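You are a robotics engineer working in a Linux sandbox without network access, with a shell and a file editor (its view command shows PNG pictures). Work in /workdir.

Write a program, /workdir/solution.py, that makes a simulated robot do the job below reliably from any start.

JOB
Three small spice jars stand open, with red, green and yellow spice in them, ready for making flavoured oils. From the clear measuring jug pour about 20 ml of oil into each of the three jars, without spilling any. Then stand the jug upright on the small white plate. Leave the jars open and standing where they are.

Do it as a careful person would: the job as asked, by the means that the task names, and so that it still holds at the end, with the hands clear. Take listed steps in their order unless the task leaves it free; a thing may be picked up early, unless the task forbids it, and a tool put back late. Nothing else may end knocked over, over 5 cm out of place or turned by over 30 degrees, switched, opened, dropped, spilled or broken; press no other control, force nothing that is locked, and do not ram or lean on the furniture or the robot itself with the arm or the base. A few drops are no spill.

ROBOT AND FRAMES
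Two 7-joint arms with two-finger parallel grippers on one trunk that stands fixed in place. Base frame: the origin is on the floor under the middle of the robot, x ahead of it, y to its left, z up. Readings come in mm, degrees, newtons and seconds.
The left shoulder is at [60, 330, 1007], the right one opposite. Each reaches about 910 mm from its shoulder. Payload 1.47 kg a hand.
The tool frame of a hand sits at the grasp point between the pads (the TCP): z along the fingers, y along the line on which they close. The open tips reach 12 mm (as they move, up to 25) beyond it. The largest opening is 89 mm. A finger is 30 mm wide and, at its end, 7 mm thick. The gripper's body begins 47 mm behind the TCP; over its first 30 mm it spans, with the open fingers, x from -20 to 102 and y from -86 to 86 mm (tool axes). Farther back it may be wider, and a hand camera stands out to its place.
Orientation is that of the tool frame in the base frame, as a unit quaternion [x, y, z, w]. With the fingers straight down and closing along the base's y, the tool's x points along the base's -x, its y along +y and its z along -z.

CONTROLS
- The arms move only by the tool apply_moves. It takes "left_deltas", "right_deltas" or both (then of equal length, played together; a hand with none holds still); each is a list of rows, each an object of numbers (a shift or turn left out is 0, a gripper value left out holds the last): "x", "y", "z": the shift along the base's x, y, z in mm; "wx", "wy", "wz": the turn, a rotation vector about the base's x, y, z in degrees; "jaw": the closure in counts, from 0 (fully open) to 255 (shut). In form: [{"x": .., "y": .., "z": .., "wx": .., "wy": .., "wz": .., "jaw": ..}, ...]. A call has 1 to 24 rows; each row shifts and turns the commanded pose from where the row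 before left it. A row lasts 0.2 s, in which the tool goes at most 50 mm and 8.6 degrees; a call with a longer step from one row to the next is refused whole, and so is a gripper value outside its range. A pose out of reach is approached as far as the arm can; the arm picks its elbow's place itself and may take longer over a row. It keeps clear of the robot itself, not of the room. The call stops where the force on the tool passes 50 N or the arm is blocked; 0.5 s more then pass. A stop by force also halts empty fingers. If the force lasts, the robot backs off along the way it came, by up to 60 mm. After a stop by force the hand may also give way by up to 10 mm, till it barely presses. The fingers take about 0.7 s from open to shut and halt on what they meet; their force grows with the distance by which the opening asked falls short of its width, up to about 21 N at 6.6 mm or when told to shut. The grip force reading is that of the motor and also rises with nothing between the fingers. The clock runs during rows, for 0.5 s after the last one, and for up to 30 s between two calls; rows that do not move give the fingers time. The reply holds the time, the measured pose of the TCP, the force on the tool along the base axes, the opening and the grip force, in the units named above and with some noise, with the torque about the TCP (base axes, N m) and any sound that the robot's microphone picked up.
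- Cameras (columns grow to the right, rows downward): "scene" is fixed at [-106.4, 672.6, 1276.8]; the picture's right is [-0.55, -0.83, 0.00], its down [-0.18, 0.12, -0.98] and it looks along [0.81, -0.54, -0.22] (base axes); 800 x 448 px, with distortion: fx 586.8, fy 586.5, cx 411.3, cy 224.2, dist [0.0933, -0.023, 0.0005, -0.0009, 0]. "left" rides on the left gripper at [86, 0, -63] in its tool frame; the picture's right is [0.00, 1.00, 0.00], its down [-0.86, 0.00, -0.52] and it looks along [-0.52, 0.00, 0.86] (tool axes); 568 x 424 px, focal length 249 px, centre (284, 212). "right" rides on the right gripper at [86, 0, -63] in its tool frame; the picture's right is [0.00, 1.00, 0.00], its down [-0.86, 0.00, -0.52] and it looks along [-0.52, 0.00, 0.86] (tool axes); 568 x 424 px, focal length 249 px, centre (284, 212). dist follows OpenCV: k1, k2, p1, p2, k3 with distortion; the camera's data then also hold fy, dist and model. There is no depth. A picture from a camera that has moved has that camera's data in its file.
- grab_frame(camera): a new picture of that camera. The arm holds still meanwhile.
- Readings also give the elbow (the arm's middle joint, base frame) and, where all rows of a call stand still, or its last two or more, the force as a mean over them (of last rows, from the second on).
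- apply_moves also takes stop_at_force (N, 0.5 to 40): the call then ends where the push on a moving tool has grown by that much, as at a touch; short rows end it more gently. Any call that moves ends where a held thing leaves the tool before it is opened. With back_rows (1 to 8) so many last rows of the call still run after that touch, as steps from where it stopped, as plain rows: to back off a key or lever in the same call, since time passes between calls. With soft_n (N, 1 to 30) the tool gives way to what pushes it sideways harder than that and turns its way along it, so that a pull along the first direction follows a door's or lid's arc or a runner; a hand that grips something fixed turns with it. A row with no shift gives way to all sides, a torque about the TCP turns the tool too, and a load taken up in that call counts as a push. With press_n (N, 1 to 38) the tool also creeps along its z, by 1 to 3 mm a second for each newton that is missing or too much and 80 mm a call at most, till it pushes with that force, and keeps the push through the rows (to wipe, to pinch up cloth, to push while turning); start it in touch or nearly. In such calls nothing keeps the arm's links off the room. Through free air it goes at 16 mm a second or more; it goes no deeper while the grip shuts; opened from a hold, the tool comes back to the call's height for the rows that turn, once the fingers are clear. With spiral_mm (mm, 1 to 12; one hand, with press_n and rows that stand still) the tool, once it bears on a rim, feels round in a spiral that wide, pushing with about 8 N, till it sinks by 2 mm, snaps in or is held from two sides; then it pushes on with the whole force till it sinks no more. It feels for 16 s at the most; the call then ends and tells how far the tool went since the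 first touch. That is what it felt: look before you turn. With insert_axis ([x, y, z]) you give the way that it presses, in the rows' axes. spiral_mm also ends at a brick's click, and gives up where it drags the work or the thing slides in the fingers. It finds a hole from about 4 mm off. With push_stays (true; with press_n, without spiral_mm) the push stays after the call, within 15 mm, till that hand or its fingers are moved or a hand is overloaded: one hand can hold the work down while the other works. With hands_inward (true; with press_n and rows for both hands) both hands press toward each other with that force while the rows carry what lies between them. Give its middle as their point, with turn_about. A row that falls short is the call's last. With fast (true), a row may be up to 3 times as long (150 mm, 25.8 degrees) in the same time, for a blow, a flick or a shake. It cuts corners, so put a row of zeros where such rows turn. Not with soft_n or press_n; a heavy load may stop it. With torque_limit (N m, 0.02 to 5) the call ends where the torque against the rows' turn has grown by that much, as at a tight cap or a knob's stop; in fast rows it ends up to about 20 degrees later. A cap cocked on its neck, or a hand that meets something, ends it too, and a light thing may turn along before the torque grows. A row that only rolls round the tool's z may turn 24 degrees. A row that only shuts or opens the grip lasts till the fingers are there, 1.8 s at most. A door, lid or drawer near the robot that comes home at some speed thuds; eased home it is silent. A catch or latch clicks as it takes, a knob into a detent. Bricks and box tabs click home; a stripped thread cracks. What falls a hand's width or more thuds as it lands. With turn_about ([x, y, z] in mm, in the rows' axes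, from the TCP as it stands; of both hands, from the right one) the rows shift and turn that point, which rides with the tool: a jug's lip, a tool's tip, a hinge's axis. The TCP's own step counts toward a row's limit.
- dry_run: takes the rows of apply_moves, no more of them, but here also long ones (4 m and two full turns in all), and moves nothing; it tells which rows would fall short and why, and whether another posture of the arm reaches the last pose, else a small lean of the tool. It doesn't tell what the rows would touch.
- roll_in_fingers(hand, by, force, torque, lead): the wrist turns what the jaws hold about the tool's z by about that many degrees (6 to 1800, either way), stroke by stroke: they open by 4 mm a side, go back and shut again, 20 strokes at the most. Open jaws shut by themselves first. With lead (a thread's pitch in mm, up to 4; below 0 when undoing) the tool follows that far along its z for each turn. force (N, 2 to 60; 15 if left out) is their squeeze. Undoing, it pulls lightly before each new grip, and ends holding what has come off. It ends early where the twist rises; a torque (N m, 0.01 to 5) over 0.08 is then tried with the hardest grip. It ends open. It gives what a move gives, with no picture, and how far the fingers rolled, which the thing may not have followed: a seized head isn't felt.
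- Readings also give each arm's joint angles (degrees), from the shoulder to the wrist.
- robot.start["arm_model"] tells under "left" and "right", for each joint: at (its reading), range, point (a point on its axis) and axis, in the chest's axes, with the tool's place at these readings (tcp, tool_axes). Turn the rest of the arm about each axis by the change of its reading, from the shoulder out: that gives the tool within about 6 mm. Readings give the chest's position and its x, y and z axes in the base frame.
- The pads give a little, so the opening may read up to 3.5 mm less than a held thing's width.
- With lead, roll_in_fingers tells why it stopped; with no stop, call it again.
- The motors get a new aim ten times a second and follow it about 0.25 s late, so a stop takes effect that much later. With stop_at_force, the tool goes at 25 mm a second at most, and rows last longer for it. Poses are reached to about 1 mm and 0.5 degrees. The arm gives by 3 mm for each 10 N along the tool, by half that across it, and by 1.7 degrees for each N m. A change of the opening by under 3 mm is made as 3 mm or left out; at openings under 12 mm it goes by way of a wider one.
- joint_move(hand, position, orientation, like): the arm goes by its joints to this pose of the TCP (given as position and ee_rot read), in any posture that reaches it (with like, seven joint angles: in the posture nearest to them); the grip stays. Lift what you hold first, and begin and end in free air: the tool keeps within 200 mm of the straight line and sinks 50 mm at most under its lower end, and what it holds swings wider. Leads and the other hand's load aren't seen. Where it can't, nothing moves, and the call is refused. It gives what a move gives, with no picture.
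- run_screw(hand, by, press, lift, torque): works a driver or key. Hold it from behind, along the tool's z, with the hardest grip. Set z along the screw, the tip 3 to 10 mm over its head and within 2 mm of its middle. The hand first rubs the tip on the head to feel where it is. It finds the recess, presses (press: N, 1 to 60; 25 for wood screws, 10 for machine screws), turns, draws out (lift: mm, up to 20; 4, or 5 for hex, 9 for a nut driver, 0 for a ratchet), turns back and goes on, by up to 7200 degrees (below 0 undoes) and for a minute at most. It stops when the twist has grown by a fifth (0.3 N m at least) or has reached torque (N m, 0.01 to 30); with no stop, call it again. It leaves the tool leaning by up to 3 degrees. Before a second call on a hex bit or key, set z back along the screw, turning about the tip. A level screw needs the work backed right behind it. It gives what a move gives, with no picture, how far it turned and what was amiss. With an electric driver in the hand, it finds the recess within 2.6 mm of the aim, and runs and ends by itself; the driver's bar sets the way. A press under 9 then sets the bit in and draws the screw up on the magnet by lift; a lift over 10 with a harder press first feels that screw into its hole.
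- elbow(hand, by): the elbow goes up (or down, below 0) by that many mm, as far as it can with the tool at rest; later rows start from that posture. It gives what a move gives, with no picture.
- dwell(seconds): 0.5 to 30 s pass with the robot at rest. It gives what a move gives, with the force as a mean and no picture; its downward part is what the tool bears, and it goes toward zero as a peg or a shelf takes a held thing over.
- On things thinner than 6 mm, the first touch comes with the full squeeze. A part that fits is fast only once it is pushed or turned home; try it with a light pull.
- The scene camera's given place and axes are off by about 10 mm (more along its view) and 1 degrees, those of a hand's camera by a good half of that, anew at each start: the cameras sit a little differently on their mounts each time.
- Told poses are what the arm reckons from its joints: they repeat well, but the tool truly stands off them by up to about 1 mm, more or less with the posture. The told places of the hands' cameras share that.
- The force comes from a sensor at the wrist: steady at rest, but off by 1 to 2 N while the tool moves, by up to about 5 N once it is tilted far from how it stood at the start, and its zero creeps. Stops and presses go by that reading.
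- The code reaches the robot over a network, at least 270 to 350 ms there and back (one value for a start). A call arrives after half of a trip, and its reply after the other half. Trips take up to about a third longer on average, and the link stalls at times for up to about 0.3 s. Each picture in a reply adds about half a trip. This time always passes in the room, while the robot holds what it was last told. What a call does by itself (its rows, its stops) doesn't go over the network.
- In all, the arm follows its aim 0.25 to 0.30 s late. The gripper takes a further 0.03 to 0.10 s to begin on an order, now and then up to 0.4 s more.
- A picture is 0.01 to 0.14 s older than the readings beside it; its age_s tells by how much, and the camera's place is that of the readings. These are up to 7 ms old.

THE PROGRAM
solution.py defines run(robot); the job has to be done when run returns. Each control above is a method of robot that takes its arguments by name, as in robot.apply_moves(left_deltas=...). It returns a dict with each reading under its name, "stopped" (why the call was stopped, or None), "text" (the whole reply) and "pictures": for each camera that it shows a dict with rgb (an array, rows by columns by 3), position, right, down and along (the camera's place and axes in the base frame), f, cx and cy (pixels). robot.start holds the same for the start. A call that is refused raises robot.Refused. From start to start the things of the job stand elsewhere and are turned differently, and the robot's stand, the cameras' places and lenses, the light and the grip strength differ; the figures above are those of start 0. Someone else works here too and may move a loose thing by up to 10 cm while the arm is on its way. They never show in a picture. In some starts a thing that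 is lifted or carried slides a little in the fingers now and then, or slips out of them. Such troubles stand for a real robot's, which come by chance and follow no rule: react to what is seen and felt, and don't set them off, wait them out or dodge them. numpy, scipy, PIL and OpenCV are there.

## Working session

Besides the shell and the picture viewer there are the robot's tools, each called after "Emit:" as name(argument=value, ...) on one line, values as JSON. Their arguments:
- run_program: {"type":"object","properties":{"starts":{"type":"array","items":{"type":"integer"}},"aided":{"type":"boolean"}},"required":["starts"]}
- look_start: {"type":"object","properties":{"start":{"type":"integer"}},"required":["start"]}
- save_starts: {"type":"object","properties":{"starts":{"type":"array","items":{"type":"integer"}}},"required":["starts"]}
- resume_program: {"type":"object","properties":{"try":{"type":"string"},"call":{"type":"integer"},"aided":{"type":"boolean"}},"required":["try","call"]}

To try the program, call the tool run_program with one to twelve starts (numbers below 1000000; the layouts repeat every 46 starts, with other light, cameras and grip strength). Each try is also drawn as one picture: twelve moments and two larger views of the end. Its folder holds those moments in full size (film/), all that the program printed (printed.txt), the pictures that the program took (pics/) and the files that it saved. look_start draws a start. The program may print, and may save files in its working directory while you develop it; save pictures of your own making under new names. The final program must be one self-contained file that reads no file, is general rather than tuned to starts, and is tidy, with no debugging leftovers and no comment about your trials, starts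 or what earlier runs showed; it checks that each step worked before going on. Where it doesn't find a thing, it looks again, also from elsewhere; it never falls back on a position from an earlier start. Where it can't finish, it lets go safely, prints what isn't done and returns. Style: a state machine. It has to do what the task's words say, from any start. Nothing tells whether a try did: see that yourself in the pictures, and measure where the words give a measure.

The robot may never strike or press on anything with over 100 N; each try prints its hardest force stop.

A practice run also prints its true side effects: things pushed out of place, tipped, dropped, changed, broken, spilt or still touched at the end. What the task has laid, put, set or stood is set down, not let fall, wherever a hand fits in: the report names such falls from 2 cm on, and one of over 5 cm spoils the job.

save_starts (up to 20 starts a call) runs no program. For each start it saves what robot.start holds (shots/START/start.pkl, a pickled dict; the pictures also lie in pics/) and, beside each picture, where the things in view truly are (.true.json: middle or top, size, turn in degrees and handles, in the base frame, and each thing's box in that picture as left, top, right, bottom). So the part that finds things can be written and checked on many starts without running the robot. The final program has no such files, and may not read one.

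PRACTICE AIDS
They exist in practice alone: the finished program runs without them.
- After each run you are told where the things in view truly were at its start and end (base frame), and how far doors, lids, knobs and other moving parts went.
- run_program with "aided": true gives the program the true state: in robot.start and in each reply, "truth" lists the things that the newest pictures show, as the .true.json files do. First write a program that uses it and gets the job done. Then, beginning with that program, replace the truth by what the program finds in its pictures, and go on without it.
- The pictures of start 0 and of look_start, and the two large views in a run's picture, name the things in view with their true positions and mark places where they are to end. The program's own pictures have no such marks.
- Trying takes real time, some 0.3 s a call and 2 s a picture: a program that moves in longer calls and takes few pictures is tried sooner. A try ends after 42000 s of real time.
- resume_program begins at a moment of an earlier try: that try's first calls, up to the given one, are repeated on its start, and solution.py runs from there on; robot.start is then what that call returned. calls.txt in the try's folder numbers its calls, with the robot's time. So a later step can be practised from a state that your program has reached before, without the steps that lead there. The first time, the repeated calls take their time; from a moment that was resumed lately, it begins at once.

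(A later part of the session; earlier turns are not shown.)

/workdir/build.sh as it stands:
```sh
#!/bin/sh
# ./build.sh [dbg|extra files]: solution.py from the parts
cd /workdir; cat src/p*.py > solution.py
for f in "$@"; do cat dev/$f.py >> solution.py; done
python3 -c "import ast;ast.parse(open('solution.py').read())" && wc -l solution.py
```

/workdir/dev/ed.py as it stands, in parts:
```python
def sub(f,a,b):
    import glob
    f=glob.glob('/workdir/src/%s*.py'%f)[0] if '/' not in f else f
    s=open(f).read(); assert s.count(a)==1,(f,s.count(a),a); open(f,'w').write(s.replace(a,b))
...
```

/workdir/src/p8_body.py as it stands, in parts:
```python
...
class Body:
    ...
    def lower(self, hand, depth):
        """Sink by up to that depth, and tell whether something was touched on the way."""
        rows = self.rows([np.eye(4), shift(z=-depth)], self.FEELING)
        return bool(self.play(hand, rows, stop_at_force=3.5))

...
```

```bash
cd /workdir; cat src/p9*.py
```

```text
# ----------------------------------------------------------------------------------- the job

State = Enum("State", "SURVEY FIND_JUG GRASP CHOOSE APPROACH WATCH POUR SET_ASIDE PLACE CHECK "
                      "RECOVER GIVE_UP DONE")


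class Job:
    """A state machine. Each state has a method of its name, which gives the next state."""

    MOST_TROUBLES, MOST_REGRASPS = 14, 10
    SLIDE_FOR_REGRASP = 9.0  # a jug that has slid further is taken afresh before the next pour
    # Where the left camera stands, the point of the counter it looks at, and its heading.
    # The right camera does the same on its side.
    SURVEY = [((400, 400), (470, 370), 0), ((710, 310), (770, 270), -6),
              ((660, 40), (700, 40), -27), ((540, 70), (540, 0), -90),
              ((400, 120), (470, 100), -17)]
    FAR_RIGHT = (700, -540), (720, -480), 17

    def __init__(self, robot):
        self.robot, self.body = robot, Body(robot)
        self.views = [self.body.view(hand, robot.start) for hand in HANDS]
        self.room = self.planner = None
        self.todo = list(SPICES)  # the first is the jar in hand
        self.holder = self.grip = None
        self.costs = self.heading = self.swept = None  # of the pour in hand
        self.background = self.glare = self.sees_oil = None  # of the view that watches it
        self.volume = None  # ml in the jug, once known
        self.keep = None  # ml that are to stay in the jug, while a jar has got part of its dose
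        self.missing = set()  # things that are no longer where they were
        self.unmoved = []  # things that were missed, and then found where they had been
        self.troubles = self.regrasps = 0

    def run(self):
        state = State.SURVEY
        while state is not State.DONE:
            try:
                state = getattr(self, state.name.lower())()
            except (Trouble, self.robot.Refused) as trouble:
                print(f"{state.name}: {trouble}")
                self.troubles += 1
                if state is State.GIVE_UP:
                    break
                state = State.RECOVER if self.troubles <= self.MOST_TROUBLES else State.GIVE_UP

    # The states.

    def survey(self):
        """Look over the whole counter, each further time from other places, and find the things."""
        aside = self.body.rng.normal(size=2) * 50 * min(self.troubles, 1)
        for hand in HANDS[::-1]:
            self.body.set_jaw(hand, JAW_NARROW)
            self.park(hand)
        for hand, side in (("right", -1), ("left", 1)):
            stops = [((x, side * y), (u, side * v), side * a) for (x, y), (u, v), a in self.SURVEY]
            stops[1:1] = [self.FAR_RIGHT] * (hand == "right")
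            for eye, target, heading in stops:
                eye = np.r_[eye + aside, USUAL_COUNTER_HEIGHT + 445]
                target = np.r_[target + 2 * aside, USUAL_COUNTER_HEIGHT]
                self.views += self.look_from(hand, eye, target, heading)
            self.park(hand)
        views, self.views = self.views, []
        level = required(calibrate(views, USUAL_COUNTER_HEIGHT), "the counter")
        jars = {colour: required(find_jar(views, level, colour), f"the {colour} jar")
                for colour in SPICES}
        plate = required(find_plate(views, level), "the plate")
        counter = Counter(views, level)
        jug = required(counter.spot_jug(counter.overheads, jar_parts(jars, level)), "the jug")
        self.room = Room(counter, jars, plate, jug)
        self.planner = Planner(self.body.arms, self.room)
        return State.FIND_JUG

    def find_jug(self):
        """Measure from close by where the jug stands and where its handle points."""
        room, counter, was = self.room, self.room.counter, self.room.jug[:2, 3]
        counter.forget(moved(JUG, room.jug))
        overheads = counter.add(self.look_round(was))
        place = required(counter.spot_jug(overheads, room.jar_parts()), "the jug")
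        room.jug = counter.standing(*place, 0)
        fitted = counter.fit_jug(overheads, room.jar_parts(), place)
        room.jug = room.standing(required(fitted, "the jug's handle"))
        self.found("jug", was, room.jug[:2, 3])
        return State.GRASP

    def grasp(self):
        """Take the jug with the hand and the grip that get the most done, and lift it."""
        body, room = self.body, self.room
        for hand, grip in self.planner.grasps(self.todo):
            stroke = grasp_stroke(room.jug, grip.tool)
            self.park(OTHER[hand])
            if body.reach(hand, stroke[None], room.aloft(), self.planner.space(hand)) is not None:
                break
        else:
            raise Trouble("no hand can get at the jug")
        for goal in stroke[1:3]:
            view = body.look(hand)
            self.check_jars(view)
            if not shows_jug(view, room.jug):
                self.miss("jug")
            body.enter(hand, goal)
        empty = body.weight(hand)
        body.set_jaw(hand, JAW_SHUT)
        if grip in HANDLE_GRIPS and not 6 < body.opening(hand) < 16:
            raise Trouble("the fingers have not closed on the handle")
        body.move(hand, [shift(z=12) @ stroke[2]], Body.SLOW)
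        if body.weight(hand) - empty < 1:
            raise Trouble("the jug has not come up with the hand")
        self.take(hand, grip)
        body.move(hand, stroke[3:], Body.SLOW)
        return State.CHOOSE

    def choose(self):
        """Decide what to do with the jug as it is held now."""
        if self.grip in RIM_GRIPS:
            return State.SET_ASIDE
        if not self.todo:
            return State.PLACE
        if slide_between(self.body.held[self.holder], self.grip.held) > self.SLIDE_FOR_REGRASP:
            return State.SET_ASIDE
        options = {colour: self.planner.pour_costs(self.holder, self.grip, colour)
                   for colour in self.todo[:1 if self.keep else None]}
        colour = min(options, key=lambda colour: options[colour].min())
        self.todo.sort(key=colour.__ne__)
        self.costs = options[colour]
        return State.APPROACH if np.isfinite(self.costs.min()) else State.SET_ASIDE

    def approach(self):
        """Carry the jug to where it waits, high over the jar."""
        body, colour, hand = self.body, self.todo[0], self.holder
        strokes = self.planner.pour_strokes(hand, self.grip.held, colour)
        space = self.planner.space(hand, with_jug(self.grip.held), colour)
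        self.park(OTHER[hand])
        chosen = body.reach(hand, strokes, self.room.aloft(), space, self.costs)
        if chosen is None:
            self.planner.dead_ends.append((hand, self.grip, colour))
            return State.SET_ASIDE
        trail = space.rate([body.posture(hand)], strokes[[chosen]], -np.inf)[0][0]
        self.swept = body.arms[hand].ball_list(trail, body.load(hand)) + [0, 0, 0, 12]
        self.heading, self.costs[chosen] = Planner.HEADINGS[chosen], np.inf
        self.glare = np.empty((0, 3))
        return State.WATCH

    def watch(self):
        """Bring the free hand's camera to the jar, and measure the jar's place from there.

        To measure the oil, it has to face the spout and should have no glare behind it.
        """
        body, room, colour, watcher = self.body, self.room, self.todo[0], OTHER[self.holder]
        strokes, costs = self.planner.watch_strokes(colour), self.planner.view_costs(self.heading)
        frontal = askance(Planner.WATCHES[:, 0], self.heading) <= 45
        in_glare = dazzled(strokes, room.mouth(colour), self.heading, self.glare)
        if self.volume is None:
            costs = np.where(frontal, costs + 5 * in_glare, np.inf)
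        chosen = body.reach(watcher, strokes, room.aloft(), self.planner.space(watcher), costs,
                            self.swept)
        if chosen is None:
            return State.APPROACH
        self.check_jars(body.look(watcher))
        body.enter(watcher, strokes[chosen, 1])
        body.wait(1.0)
        self.background, self.sees_oil = body.look(watcher), frontal[chosen]
        if self.volume is None and not in_glare[chosen]:
            self.glare = np.r_[self.glare, self.background.glare()]
            if dazzled(strokes, room.mouth(colour), self.heading, self.glare)[chosen]:
                body.leave(watcher)
                return State.WATCH
        room.jars[colour] = (room.jars[colour] + self.check_jar(self.background, colour, 8)) / 2
        return State.POUR

    def pour(self):
        """Pour one dose into the jar that is being watched."""
        body, colour, hand = self.body, self.todo[0], self.holder
        pourer = Pourer(body, hand, self.room.mouth(colour), self.heading, self.background,
                        lambda view: self.check_jar(view, colour, 12))
        try:
            pourer.aim()
            self.keep = self.keep or (self.volume or pourer.find_volume()) - DOSE
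            self.volume = pourer.drain_to(self.keep)
            if self.sees_oil and pourer.stayed_dry():
                self.volume = self.keep = None
                raise PoorView("no oil has run")
        except PoorView:
            self.planner.poor_views.append((colour, self.heading))
            raise
        print(f"poured about {DOSE + self.keep - self.volume:.0f} ml into the {colour} jar")
        self.todo, self.keep = self.todo[1:], None
        body.leave(hand)
        body.leave(OTHER[hand])
        return State.CHOOSE

    def set_aside(self):
        """Stand the jug where it can be taken with a better grip."""
        self.regrasps += 1
        if self.regrasps > self.MOST_REGRASPS:
            return State.GIVE_UP
        jugs = self.planner.stands(self.room.free_places())
        if not self.set_down(jugs, self.planner.regrasp_costs(jugs, self.todo), self.check_jars):
            self.planner.leniency += 4
            raise Trouble("there is no place at which to change the grip")
        return State.FIND_JUG

    def place(self):
        """Stand the jug in the middle of the plate."""
        if self.set_down(self.planner.stands([self.room.plate]), 0.0, self.check_plate):
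            return State.CHECK
        return State.SET_ASIDE

    def check(self):
        """See that the jug stands on the plate, and take the hands away."""
        room, views = self.room, self.look_round(self.room.plate)
        plate = find_plate(views, room.level)
        if plate is not None and norm(plate - room.jug[:2, 3]) > 35:
            self.miss("plate")
        if np.median([max(pool_contrasts(view, room.jug)) for view in views]) < 0.1:
            self.miss("jug")
        for hand in HANDS:
            self.park(hand)
        print("the jug stands on the plate")
        return State.DONE

    def recover(self):
        """Get the hands out from among the things, and find again what has been moved."""
        self.withdraw()
        if self.room is None:
            return State.SURVEY
        room = self.room
        for colour, was in room.jars.items():
            if f"{colour} jar" in self.missing:
                place = find_jar(self.look_round(was), room.level, colour)
                room.jars[colour] = self.found(f"{colour} jar", was, place)
        if "plate" in self.missing:
            place = find_plate(self.look_round(room.plate), room.level)
            room.plate = self.found("plate", room.plate, place)
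        return State.CHOOSE if self.holder else State.FIND_JUG

    def give_up(self):
        """Say what is not done, and leave the jug standing safely."""
        undone = [f"oil for the {colour} jar" for colour in self.todo] + ["the jug on the plate"]
        print("not done:", ", ".join(undone))
        self.withdraw()
        if self.holder:
            self.set_down(self.planner.stands(self.room.free_places()), 0.0, lambda view: None)
        for hand in HANDS:
            self.park(hand)
        return State.DONE

    # Looking.

    def aloft(self):
        return self.room.aloft() if self.room else unknown_room

    def look_from(self, hand, eye, target, heading):
        """A list of one view from the eye or from as near to it as the arm gets; else empty."""
        back = unit((self.body.arms[hand].shoulder - eye) * [1, 1, 0])
        strokes = np.array([[looking(eye + far * back + [0, 0, up], target, turn(z=heading)[:3, 0])]
                            for far, up in ((0, 0), (30, 30), (90, 50), (170, 60), (280, 60))])
        if self.body.reach(hand, strokes, self.aloft(), dislike=2.0 * np.arange(5)) is None:
            return []
        return [self.body.look(hand)]

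    def look_round(self, place):
        """Views of a place from several sides, by the nearest free hand."""
        hand = OTHER[self.holder] if self.holder else HANDS[int(place[1] < -30)]
        place, views = np.r_[place, self.room.level], []
        self.park(OTHER[hand], np.array([[*place + [0, 0, 300], 250]]))
        out = unit((place - self.body.arms[hand].shoulder) * [1, 1, 0])
        for aside in ((-100, 0), (-20, 90), (60, 0), (-20, -90)):
            eye = place + placed(turn(z=20 * self.troubles), [*aside, 340])
            views += self.look_from(hand, eye, place + [0, 0, 110] - 75 * out,
                                    np.degrees(np.arctan2(out[1], out[0])))
        if not views:
            raise Trouble(f"the {hand} hand cannot get a view")
        return views

    def miss(self, thing):
        """Have a thing looked for again, unless a closer look has twice shown it unmoved."""
        if self.unmoved.count(thing) < 2:
            self.missing.add(thing)
            raise Trouble(f"the {thing} is not where it was")

    def found(self, thing, was, place):
        if norm(required(place, f"the {thing}") - was) < 6 and thing in self.missing:
            self.unmoved.append(thing)
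        self.missing.discard(thing)
        return place

    def check_jar(self, view, colour, tolerance):
        """The place of a jar that the view has to show within that many mm of where it was."""
        place, contrast = fit_jar([view], self.room.level, colour, self.room.jars[colour])
        if contrast < 0.1 or norm(place - self.room.jars[colour]) > tolerance:
            self.miss(f"{colour} jar")
            return self.room.jars[colour]
        return place

    def check_jars(self, view):
        """Make sure that the view shows no jar beside the place where it was."""
        for colour, place in self.room.jars.items():
            found = find_jar([view], self.room.level, colour)
            if found is not None and 25 < norm(found - place) < 130:
                was, now = view.project(np.c_[[place, found], [self.room.level + 60] * 2])
                if norm(now - was) > 12 and sample(view.clear(), was[None]) > 0:
                    self.check_jar(view, colour, 25)

    def check_plate(self, view):
        self.check_jars(view)
        place, contrast = fit_round_thing([view], lambda view: np.log(view.gray + 20), PLATE,
                                          self.room.plate, self.room.level)
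        if contrast < 0.03 or norm(place - self.room.plate) > 15:
            self.miss("plate")

    # Moving.

    def park(self, hand, avoid=np.empty((0, 4))):
        """Take a hand to its own side; with the jug, only if it is near the balls to avoid."""
        body, held, side = self.body, self.body.held[hand], 1 if hand == "left" else -1
        if held is None:
            poses = [looking([x, side * y, 1380], [x + 70, side * (y - 30), USUAL_COUNTER_HEIGHT],
                             [1, 0, 0]) for x, y in ((350, 480), (280, 540))]
            if min(norm(step_between(body.tool(hand), rest)[0]) for rest in poses) < 20:
                return
        else:
            poses = [shift(x, side * y, self.room.level + 170) @ turn(z=yaw) @ inv(held)
                     for x in (280, 400, 520) for y in (200, 350, 500) for yaw in range(0, 360, 30)]
            if gap_between(body.balls(hand)[3:], avoid) > 20:
                return
        body.reach(hand, np.array(poses)[:, None], self.aloft(), avoid=avoid)

    def take(self, hand, grip):
        self.room.counter.forget(moved(JUG, self.room.jug))
        self.holder, self.grip, self.room.jug = hand, grip, None
        self.body.held[hand], self.body.way_out[hand] = grip.held, []

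    def let_go(self):
        """Open the fingers round the jug, which stands where the hand had it.

        The way out begins at the height of the grasp: if the jug has slid down since, the top of
        its handle lies on the finger.
        """
        body, hand, tool = self.body, self.holder, self.body.tool(self.holder)
        self.room.jug = self.room.standing(tool @ body.held[hand])
        tool[2, 3] = min(tool[2, 3], (self.room.jug @ self.grip.tool)[2, 3])
        self.holder = body.held[hand] = None
        body.way_out[hand] = list(grasp_stroke(np.eye(4), tool)[2::-1])
        body.set_jaw(hand, JAW_NARROW)

    def set_down(self, jugs, dislike, check):
        """Stand the jug in the best of these poses, and tell whether one was within reach."""
        body, hand = self.body, self.holder
        if not len(jugs):
            return False
        strokes = np.array([grasp_stroke(jug, inv(body.held[hand]))[::-1] for jug in jugs])
        self.park(OTHER[hand])
        chosen = body.reach(hand, strokes, self.room.aloft(), self.planner.space(hand), dislike)
        if chosen is None:
            return False
        check(body.look(hand))
        body.enter(hand, shift(z=34) @ strokes[chosen, 1])
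        if not body.lower(hand, 60):
            raise Trouble("the jug has not come to stand")
        self.let_go()
        body.slip_out(hand)
        return True

    def withdraw(self):
        body = self.body
        if self.holder and self.grip in HANDLE_GRIPS and body.opening(self.holder) < 4:
            print("the jug has slipped out of the fingers")
            self.room.jug = self.room.standing(body.tool(self.holder) @ body.held[self.holder])
            body.held, self.holder = dict.fromkeys(HANDS), None
        for hand in sorted(HANDS, key=lambda hand: hand != self.holder):
            if hand != self.holder:
                body.set_jaw(hand, JAW_NARROW)
            body.leave(hand)


def run(robot):
    Job(robot).run()
```

```bash
cd /workdir; cat src/p8*.py
```

```text
# --------------------------------------------------------------------------------- the robot

class Trouble(Exception):
    """A step did not work."""


class PoorView(Trouble):
    """The watching camera does not show enough to pour by."""


def required(found, what):
    if found is None:
        raise Trouble(f"{what} was not found")
    return found


class Body:
    """The robot with its last readings, what its hands bear and their ways out of tight places."""

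    BRISK, GENTLE, SLOW, FEELING = (40, 8), (22, 5), (12, 3), (1.2, 1)  # mm and degrees a row

    def __init__(self, robot):
        self.robot, self.readings = robot, robot.start
        self.arms = {hand: Arm(robot.start, hand) for hand in HANDS}
        self.mounts = {hand: np.eye(4) for hand in HANDS}
        self.held = dict.fromkeys(HANDS)  # the jug's pose in the frame of the tool that holds it
        self.way_out = {hand: [] for hand in HANDS}
        self.rng = np.random.default_rng(0)

    def tool(self, hand):
        axes = Rotation.from_quat(self.readings[hand + "_ee_rot"]).as_matrix()
        return pose(self.readings[hand + "_position"], axes)

    def posture(self, hand):
        return np.radians(self.readings[hand + "_joint angles"])

    def opening(self, hand):
        return self.readings[hand + "_grip_width"]

    def load(self, hand):
        return HAND_BALLS if self.held[hand] is None else with_jug(self.held[hand])

    def balls(self, hand):
        return self.arms[hand].ball_list(self.posture(hand), self.load(hand))

    def view(self, hand, reply):
        return View(reply["pictures"][hand], hand, self.opening(hand), self.mounts)

    def look(self, hand):
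        return self.view(hand, self.robot.grab_frame(camera=hand))

    def wait(self, seconds):
        self.readings = self.robot.dwell(seconds=seconds)

    def weight(self, hand):
        self.wait(1.0)
        return -self.readings[hand + "_mean force"][2]

    def play(self, hand, rows, **options):
        """Run the rows, and give why they were stopped, or None."""
        for first in range(0, len(rows), 24):
            options[hand + "_deltas"] = rows[first:first + 24]
            self.readings = self.robot.apply_moves(**options)
            if self.readings["stopped"]:
                break
        return self.readings["stopped"]

    @staticmethod
    def rows(poses, pace):
        """The rows that lead straight from each pose to the next."""
        result = []
        for a, b in zip(poses, poses[1:]):
            move, spin = step_between(a, b)
            count = int(max(norm(move) / pace[0], norm(spin) / pace[1])) + 1
            step = (np.r_[move, spin] / count).tolist()
            result += [dict(zip(("x", "y", "z", "wx", "wy", "wz"), step)) for _ in range(count)]
        return result

    def set_jaw(self, hand, jaw):
        self.play(hand, [{"jaw": jaw}])

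    def move(self, hand, goals, pace=None, origin=None):
        """Go through the goals, from the origin if the hand was last sent there."""
        pace = pace or (self.BRISK if self.held[hand] is None else self.GENTLE)
        origin = self.tool(hand) if origin is None else origin
        stopped = self.play(hand, self.rows([origin, *goals], pace))
        move, spin = step_between(self.tool(hand), goals[-1])
        if stopped or norm(move) > 8 or norm(spin) > 3:
            raise Trouble(f"the {hand} hand did not get there ({stopped or 'it fell short'})")

    def enter(self, hand, goal):
        """Go in among the things, and remember the way out."""
        self.way_out[hand].insert(0, self.tool(hand))
        self.move(hand, [goal], self.SLOW)

    def leave(self, hand):
        goals, self.way_out[hand] = self.way_out[hand], []
        if goals:
            self.move(hand, goals, self.SLOW)

    def slip_out(self, hand):
        """Leave the jug. If it comes along on a finger, put it back and leave lower down."""
        goals = np.array(self.way_out[hand])
        self.move(hand, goals[:1], self.SLOW)
        empty = self.weight(hand)
        self.leave(hand)
        if self.weight(hand) - empty > 1.3:
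            self.move(hand, [*goals[::-1], *shift(z=-10) @ goals], self.SLOW)

    def lower(self, hand, depth):
        """Sink by up to that depth, and tell whether something was touched on the way."""
        rows = self.rows([np.eye(4), shift(z=-depth)], self.FEELING)
        return bool(self.play(hand, rows, stop_at_force=3.5))

    def reach(self, hand, strokes, far, near=None, dislike=0.0, avoid=np.empty((0, 4))):
        """Go to the first pose of the best stroke that the arm can follow, and give its index.

        far is the distance function for the way there, and near the space for the stroke. Gives
        None, without moving, where there is no way.
        """
        arm, others = self.arms[hand], self.balls(OTHER[hand])
        far = Space(arm, self.load(hand), far, others)
        near = near or far
        near = Space(arm, near.on_tool, near.distance, np.r_[others, avoid])
        dislike = dislike + np.zeros(len(strokes))
        costs, allowed = dislike.copy(), np.isfinite(dislike)
        if allowed.any():
            costs[allowed] += least_costs(near, strokes[allowed])
        ranking, options = np.argsort(costs)[:np.isfinite(costs).sum()], []
        for detours in (1, 2, 4, 8) if len(ranking) else ():
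            picks = ranking[:8 * detours]
            ways = far.ways(self.posture(hand), strokes[picks, 0], self.rng,
                            self.held[hand] is not None, detours)
            if ways:
                index = picks[[way.goal for way in ways]]
                rated = near.rate([way.posture for way in ways], strokes[index])[1] + dislike[index]
                options += [(cost + 0.3 * way.length, k, way)
                            for cost, k, way in zip(rated, index, ways) if np.isfinite(cost)]
                if rated.min() < costs.min() + detours:
                    break
        if not options:
            return None
        _, chosen, way = min(options, key=lambda option: option[0])
        self.move(hand, way.poses)
        return chosen


class Pourer:
    """One hand that tilts the jug over a jar, and the other that watches it."""

    LAST_TILT, RUN_UP = 86.0, 2.4
    CLINGING_OIL = 1.5  # ml that stay behind in the spout
    BRIMMING = 107.0  # the pool is seen this far up the wall shortly before the oil runs
    MOST_SLIDE = 32.0

    def __init__(self, body, hand, mouth, heading, background, check):
        self.body, self.hand, self.mouth, self.heading = body, hand, mouth, heading
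        self.background, self.check, self.first_held = background, check, body.held[hand]
        self.asked, self.sent = 0.0, body.tool(hand)
        self.tilts, self.runs = [], []  # at each look: the tilt, and whether a rivulet showed
        self.fronts, self.dry_grooves = [0.0], []

    @property
    def tilt(self):
        return tilt_of(self.body.tool(self.hand) @ self.body.held[self.hand])

    @property
    def front(self):
        return np.median(self.fronts[-3:])

    def tool_at(self, tilt):
        return pouring(self.mouth, self.heading, tilt) @ inv(self.body.held[self.hand])

    def tilt_through(self, tilts, degrees_a_row):
        if tilts[-1] > self.LAST_TILT:
            raise Trouble("the jug cannot be tilted any further")
        self.body.way_out[self.hand] = [self.tool_at(passed) for passed in POUR_TILTS[::-1]
                                        if passed <= self.asked]
        goals = [self.tool_at(tilt) for tilt in tilts]
        self.body.move(self.hand, goals, (Body.SLOW[0], degrees_a_row), self.sent)
        self.asked, self.sent = tilts[-1], goals[-1]

    def rock_to(self, tilt):
        """Take a run-up to that tilt: in short steps the joints stick, and so does the oil."""
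        self.tilt_through([min(self.asked, tilt - self.RUN_UP), tilt], 0.85)
        self.body.wait(1.0)
        self.observe()

    def observe(self):
        """See where the oil is, and bring the lip back over the jar if the jug has slid."""
        view, held = self.body.look(OTHER[self.hand]), self.body.held[self.hand]
        self.check(view)
        spout = Spout(view, self.background, self.body.tool(self.hand), held)
        fitted, contrast = spout.fit(held)
        if contrast < 0.09:
            raise PoorView("the jug's outline does not show")
        if slide_between(fitted, self.first_held) > self.MOST_SLIDE:
            self.body.held[self.hand] = fitted
            raise Trouble("the jug has slid too far in the fingers")
        if norm(placed(fitted, LIP) - placed(held, LIP)) > 2:
            self.body.held[self.hand] = held = fitted
            self.tilt_through([self.asked], 3)
        (front, edge), groove = spout.front(held), spout.groove(held)
        if edge > 0.07:
            self.fronts.append(front)
        rivulet = ridge(groove - np.median(self.dry_grooves[-5:] or [groove], axis=0))
        limit = 0.018 if max(self.fronts[-2:]) > 100 else 0.03
        self.tilts.append(self.tilt)
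        self.runs.append(rivulet > limit)
        if rivulet < 0.7 * limit:
            self.dry_grooves.append(groove)

    def aim(self):
        """Bring the lip down over the jar."""
        for tilts in (POUR_TILTS[:3], POUR_TILTS[3:5]):
            self.check(self.body.look(OTHER[self.hand]))
            self.tilt_through(tilts, 3)
        self.observe()

    def find_volume(self):
        """Tilt until the oil is twice seen to run, and give the ml that were in the jug."""
        highest, since = 0.0, POUR_TILTS[4] + 2  # how far the pool has crept, and at what tilt
        while sum(self.runs[-3:]) < 2:
            if highest < self.BRIMMING and self.front > highest + 1:
                highest, since = self.front, max(since, self.tilt)
            if self.tilt > since + 3.3 and not self.runs[-1]:
                if highest < 98:
                    raise PoorView("the oil in the jug does not show")
                # The pool has stopped growing, so about a dose has run off unseen.
                return oil_volume(self.tilt) + DOSE
            reached = self.BRIMMING if any(self.runs[-2:]) else max(self.fronts[-2:])
            self.rock_to(self.asked + np.interp(reached, [78, 88, 100, 106], [2, 1.3, 0.6, 0.35]))
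        onset = self.runs.index(True, -3)
        return oil_volume(np.mean(self.tilts[onset - 1:onset + 1])) - self.CLINGING_OIL

    def drain_to(self, volume):
        """Tilt on until that much is left in the jug, let it run out, and give what is left."""
        goal = brim_tilt(volume)
        if goal - self.tilt > 5:
            self.tilt_through([self.asked + brim_tilt(volume + DOSE) - 1.5 - self.tilt], 1.5)
            self.observe()
        self.tilt_through([self.asked + goal - 0.5 - self.tilt], 0.2)
        self.observe()
        for gain in (1, 0.5, 0.5, 0.5):
            self.rock_to(self.asked + gain * (goal - self.tilt))
        return oil_volume(np.mean(self.tilts[-3:]))

    def stayed_dry(self):
        """Whether draining showed no rivulet and a pool that is short of the spout."""
        return not any(self.runs[-5:]) and self.front < self.BRIMMING
```

```bash
cd /workdir; cat src/p3*.py src/p7*.py; cat src/p0*.py
```

```text
# ---------------------------------------------------------------------------------- pictures

def blur(image, sigma):
    return cv2.GaussianBlur(np.asarray(image, np.float32), (0, 0), sigma)


def sample(image, pixels):
    """The image's values at pixels (..., 2), and zero outside it."""
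    where = np.asarray(pixels, np.float32)
    values = cv2.remap(np.asarray(image, np.float32), where.reshape(-1, where.shape[-2], 2), None,
                       cv2.INTER_LINEAR)
    return values.reshape(where.shape[:-1] + image.shape[2:])


def grain(gray, fine, coarse):
    """The pattern of a picture, whatever its local brightness and contrast."""
    detail = blur(gray, fine) - blur(gray, coarse)
    return detail / np.sqrt(blur(detail ** 2, coarse) + 2.0)


class Grid:
    """Square cells over the counter; rows run along x and columns along y."""

    def __init__(self, low, high, size):
        self.low, self.size = np.array(low, float), size
        axes = [np.arange(a, b, size) for a, b in zip(low, high)]
        self.places = np.stack(np.meshgrid(*axes, indexing="ij"), -1).astype(np.float32)

    def at(self, z):
        return np.dstack([self.places, np.full(self.places.shape[:2], z, np.float32)])

    def pixels(self, places):
        return ((np.asarray(places)[..., :2] - self.low) / self.size)[..., ::-1]


class Sight:
    """A picture of some size into which points can be projected."""

    def cover(self, parts):
        """The pixels that convex parts, given by their corners, cover."""
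        mask = np.zeros(self.size, np.uint8)
        for part in parts:
            cv2.fillConvexPoly(mask, cv2.convexHull(self.project(part).round().astype(np.int32)), 1)
        return mask > 0


class View(Sight):
    """A picture of a hand's camera. The mounts, shared by all views, correct its told pose."""

    def __init__(self, picture, hand, opening, mounts):
        axes = np.c_[picture["right"], picture["down"], picture["along"]]
        self.told = pose(picture["position"], Rotation.from_matrix(axes).as_matrix())
        self.hand, self.opening, self.mounts = hand, opening, mounts
        self.rgb = np.asarray(picture["rgb"], np.uint8)
        self.size = self.rgb.shape[:2]
        self.gray = cv2.cvtColor(self.rgb, cv2.COLOR_RGB2GRAY).astype(np.float32)
        self.tint = np.log(blur(self.rgb, 0.8) + 5) @ TINT
        self.focal, self.centre = picture["f"], np.array([picture["cx"], picture["cy"]]) - 0.5

    @property
    def frame(self):
        return self.told @ self.mounts[self.hand]

    def project(self, points):
        frame = self.frame
        local = (points - frame[:3, 3]) @ frame[:3, :3]
        pixels = self.centre + self.focal * local[..., :2] / np.maximum(local[..., 2:], 1)
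        return np.clip(pixels, -9999, 9999)

    def rays(self, pixels):
        local = np.c_[(pixels - self.centre) / self.focal, np.ones(len(pixels))]
        return local @ self.frame[:3, :3].T

    def on_level(self, pixels, z):
        eye, rays = self.frame[:3, 3], self.rays(pixels)
        return eye + rays * (z - eye[2]) / rays[:, 2:]

    def glare(self):
        """The directions in which the view is dazzled."""
        bright = ndimage.binary_opening(self.gray > GLARE, np.ones((5, 5)))
        return unit(self.rays(5.0 * np.argwhere(bright[::5, ::5])[:, ::-1]))

    def clear(self, hidden_by=()):
        """1 where neither the hand's own fingers nor the given parts are in the way."""
        tool, inner = self.told @ inv(CAMERA), self.opening / 2 - 2
        finger = np.r_[box((-18, 18), (inner, inner + 16), (-14, 31 - inner / 3))]
        link = np.r_[box((-20, 20), (inner, inner + 20), [-8]),
                     box((-20, 20), (8, inner / 2 + 66), [-50])]
        parts = [placed(tool, part * [1, side, 1]) for part in (finger, link) for side in (1, -1)]
        parts.append(placed(tool, box((-22, 24), (-40, 40), [-44])))
        return np.float32(~self.cover(parts + list(hidden_by)))


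def landmarks(view, level):
    """Distinct specks of the counter: their pixels, and how they look from above."""
    grid = Grid(*WORK_AREA, 1.5)
    pixels = view.project(grid.at(level))
    seen = cv2.erode(np.uint8(sample(view.clear(), pixels) > 0.99), np.ones((9, 9)))
    keys, looks = cv2.SIFT_create(1200).detectAndCompute(np.uint8(sample(view.gray, pixels)), seen)
    places = grid.low + grid.size * np.array([key.pt[::-1] for key in keys]).reshape(-1, 2)
    return places, view.project(np.c_[places, np.full(len(places), level)]), looks


def calibrate(views, level):
    """Set the cameras' mounts so that all views agree on the counter, and give its height.

    Gives None where the views have too little in common.
    """
    marks, pairs, mounts = [landmarks(view, level) for view in views], [], views[0].mounts
    for i, j in zip(*np.triu_indices(len(views), 1)):
        (places_a, pixels_a, looks_a), (places_b, pixels_b, looks_b) = marks[i], marks[j]
        if min(len(places_a), len(places_b)) < 10:
            continue
        found = np.array([(best.queryIdx, best.trainIdx)
                          for best, second in cv2.BFMatcher().knnMatch(looks_a, looks_b, k=2)
                          if best.distance < 0.72 * second.distance
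                          and norm(places_a[best.queryIdx] - places_b[best.trainIdx]) < 70])
        if len(found) >= 10:
            a, b = found[::1 + len(found) // 80].T
            pairs.append((views[i], pixels_a[a], views[j], pixels_b[b]))
    if len(pairs) < len(views):
        return None

    def misfit(x):
        for hand, offset in zip(HANDS, x[:12].reshape(2, 6)):
            mounts[hand] = shift(*offset[:3]) @ turn(*offset[3:] / 8)
        gaps = [(a.on_level(pixels_a, x[12]) - b.on_level(pixels_b, x[12]))[:, :2].ravel()
                for a, pixels_a, b, pixels_b in pairs]
        return np.concatenate(gaps + [x[:12] / 10])

    rough = least_squares(misfit, np.r_[np.zeros(12), level], loss="soft_l1", ftol=1e-4).x
    fine = least_squares(misfit, rough, loss="cauchy", ftol=1e-5).x
    return fine[12] if np.median(np.abs(misfit(fine))) < 1.5 else None


# ------------------------------------------------------------------------- watching the spout

def aligned(old, new, where):
    """The old view's picture, laid over the new one where the arm has given a little."""
    before, now = grain(old.gray, 1.5, 4), grain(new.gray, 1.5, 4)
    slopes = np.dstack(np.gradient((before + now) / 2)[::-1])
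    move = np.linalg.lstsq(slopes[where], (before - now)[where], rcond=None)[0]
    return cv2.warpAffine(old.rgb, np.c_[np.eye(2), move], new.size[::-1],
                          borderMode=cv2.BORDER_REPLICATE)


class Spout:
    """The tilted jug, in a view from where an earlier one shows the bare background."""

    HAND = [box((-22, 22), (-26, 26), (-20, 28)), box((-40, 40), (-70, 70), (-160, -28)),
            box((40, 112), (-26, 26), (-115, -52))]

    def __init__(self, view, background, tool, held):
        self.view, self.tool = view, tool
        clear = view.clear(moved(self.HAND, tool)) > 0
        jug = view.cover(moved(JUG, tool @ held))
        now = blur(view.rgb, 0.8) + 5
        before = blur(aligned(background, view, clear & ~jug), 0.8) + 5
        glare = jug & (np.minimum(now.mean(2), before.mean(2)) > GLARE - 5)
        before *= np.median((now / before)[clear & ~jug], axis=0)
        veiled = 0.6 * before + np.median((now - 0.6 * before)[clear & jug], axis=0).clip(10)
        change, expected = np.log(now / before), np.log(veiled / before)
        power = self.likeness(expected, expected)
        haze = np.clip(self.likeness(change, expected) / (power + 1e-4), -1, 1.3)
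        rim = np.minimum(np.abs(change.mean(2) - blur(change.mean(2), 2.5)) / 0.03, 1)
        sure = power / (power + 4e-4)  # before a plain grey only the rim shows, as a thin line
        self.clear, self.glass = clear, sure * haze + (1 - sure) * rim
        self.green = (change - 0.7 * expected) @ TINT
        if glare.any():
            self.green[glare] -= np.median(self.green[glare])

    @staticmethod
    def likeness(a, b):
        """The local product of two changes, in which shadows count for little."""
        return blur((a * b).mean(2), 1.3) - 0.93 * blur(a.mean(2), 1.3) * blur(b.mean(2), 1.3)

    def fit(self, held):
        """The jug's pose in the tool's frame, near the one given, and how clear its outline is."""
        def slid(x):
            return held @ BAR @ shift(*x[:3]) @ turn(x=x[3]) @ turn(z=x[4]) @ inv(BAR)

        def contrast(x):
            return edges.contrast(moved(JUG[:2], self.tool @ slid(x)))

        def score(x):
            doubt = (0.003 * np.log1p((x / [0.7, 4, 5, 4, 3]) ** 2)
                     + (x / [30, 160, 160, 110, 60]) ** 2)
            return contrast(x) - doubt.sum()

        guesses = np.array([[0, aside, down, -aside / 2, -aside / 2]
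                            for aside in range(-12, 13, 2) for down in range(-18, 7, 6)])
        for width in (6.0, 3.5, 2.0):
            edges = Silhouettes([self.view], [self.glass], [self.clear], width)
            steps = width * np.array([0.2, 0.7, 0.7, 0.5, 0.4])
            guesses = [climb(score, max(guesses, key=score), steps)[0]]
        return slid(guesses[0]), contrast(guesses[0])

    def front(self, held):
        """How far up the wall the pool is seen to have crept, and how clear its edge is.

        The thinnest part of the edge does not show.
        """
        jug, fronts = self.tool @ held, np.arange(45.0, 130)
        up, out = jug[2, :3], ring(1, 0, 180)[70:111, :2]
        levels, rise = up[2] * fronts - up[0] * inner_radius(fronts), out @ up[:2]
        z = (levels[:, None] - inner_radius(0) * rise) / (up[2] + WALL_SLOPE * rise)
        shores = np.dstack([out * inner_radius(z)[..., None], z])
        oil = blur(np.clip(self.green / 0.07, 0, 1), 1.2)
        wet = np.array([sample(oil, self.view.project(placed(jug, shores + [0, aside, 0]))).mean(1)
                        for aside in np.arange(-6, 7, 1.5)])
        steps = wet[:, :-4] - wet[:, 4:]
        weights = np.maximum(steps - 0.8 * steps.max(), 1e-9).sum(0)
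        return np.average(fronts[2:-2], weights=weights), steps.max()

    def groove(self, held):
        """How green the spout is along its middle, and along lines to either side."""
        lines = np.linspace(WEIR, LIP, 30)[3:-4, None] + np.arange(-13, 14)[:, None] * [0, 1, 0]
        return np.median(sample(self.green, self.view.project(placed(self.tool @ held, lines))), 0)


def ridge(profile):
    """How far a narrow or a wide band stands out near the middle of a profile."""
    profile = ndimage.uniform_filter1d(profile, 3)
    return max(np.max(profile[k:-k] - np.maximum(profile[:-2 * k], profile[2 * k:]))
               for k in (6, 11))

"""Pour 20 ml of oil from the measuring jug into each spice jar, then stand the jug on the plate.

One hand holds the jug by its handle while the other hand's camera watches the spout. The tilt at
which the oil starts to run tells how much is in the jug, and the jug's shape tells how much
further it has to tilt to give one dose. Lengths are in mm and poses are 4 x 4 matrices.
"""
from collections import namedtuple
from dataclasses import dataclass
from enum import Enum
from itertools import product

import cv2
import numpy as np
from numpy.linalg import inv, norm
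from scipy import ndimage
from scipy.optimize import brentq, least_squares, minimize
from scipy.spatial.distance import cdist
from scipy.spatial.transform import Rotation


# ---------------------------------------------------------------------------------- geometry

def unit(v):
    v = np.asarray(v, float)
    return v / norm(v, axis=-1, keepdims=True)


def pose(position=(0, 0, 0), axes=np.eye(3)):
    result = np.eye(4)
    result[:3, :3], result[:3, 3] = axes, position
    return result


def shift(x=0.0, y=0.0, z=0.0):
    return pose((x, y, z))


def turn(x=0.0, y=0.0, z=0.0):
    """The turn by a rotation vector in degrees."""
    return pose(axes=Rotation.from_rotvec([x, y, z], degrees=True).as_matrix())


def placed(frame, points):
    return np.asarray(points, float) @ frame[:3, :3].T + frame[:3, 3]


def step_between(a, b):
    """The shift and the rotation vector (degrees) from pose a to pose b, along the base's axes."""
    spin = Rotation.from_matrix(b[:3, :3] @ a[:3, :3].T).as_rotvec(degrees=True)
    return b[:3, 3] - a[:3, 3], spin


def ring(radius, z, count):
    angle = np.arange(count) * 2 * np.pi / count
    return np.c_[radius * np.cos(angle), radius * np.sin(angle), np.full(count, float(z))]


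def box(xs, ys, zs):
    return np.array([[x, y, z] for x in xs for y in ys for z in zs], float)


def tilt_of(frame):
    return np.degrees(np.arccos(np.clip(frame[..., 2, 2], -1, 1)))


def yaw_of(frame):
    """The heading of a frame that may be tilted about its own y."""
    return np.degrees(np.arctan2(-frame[..., 0, 1], frame[..., 1, 1]))


def gap_between(balls, others):
    """The least gap between two lists of balls (x, y, z, radius)."""
    return (cdist(balls[:, :3], others[:, :3]) - balls[:, 3:] - others[:, 3]).min(initial=np.inf)
```

```bash
cd /workdir; cat dev/ed.py; python3 - <<'E'
import sys; sys.path.insert(0,'dev')
from ed import *
sub('p9',"if not body.lower(hand, 60):","if not body.lower(hand, 90):")
E
./build.sh; cat mocks.sh; timeout 560 sh mocks.sh 5 7 2>&1 | tail -30
```

```text
def sub(f,a,b):
    import glob
    f=glob.glob('/workdir/src/%s*.py'%f)[0] if '/' not in f else f
    s=open(f).read(); assert s.count(a)==1,(f,s.count(a),a); open(f,'w').write(s.replace(a,b))
def between(f,a,b,new):
    import glob
    f=glob.glob('/workdir/src/%s*.py'%f)[0]; s=open(f).read(); i=s.index(a); j=s.index(b,i); open(f,'w').write(s[:i]+new+s[j:])
1752 solution.py
export OMP_NUM_THREADS=1 OPENBLAS_NUM_THREADS=1
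echo "$@" | xargs -n $(( ($#+1)/2 )) -P2 python3 mock.py 2>&1 | cut -c1-220 | sort -sn
5 OK  L4 _ L0 r(15,205) _ L0 y(0,205) g(30,279) | carry 536 cpu 18
7 OK  L0 r(15,205) g(0,204) y(0,279) | carry 416 cpu 11
```

```bash
cd /workdir; mkdir -p bak/src_039; cp src/*.py bak/src_039/; cp solution.py bak/solution_039.py; md5sum solution.py; grep -n "truth\|open(\|pickle" solution.py
```

```text
b7a43098d829da5d22aa7b481a45fee8  solution.py
```

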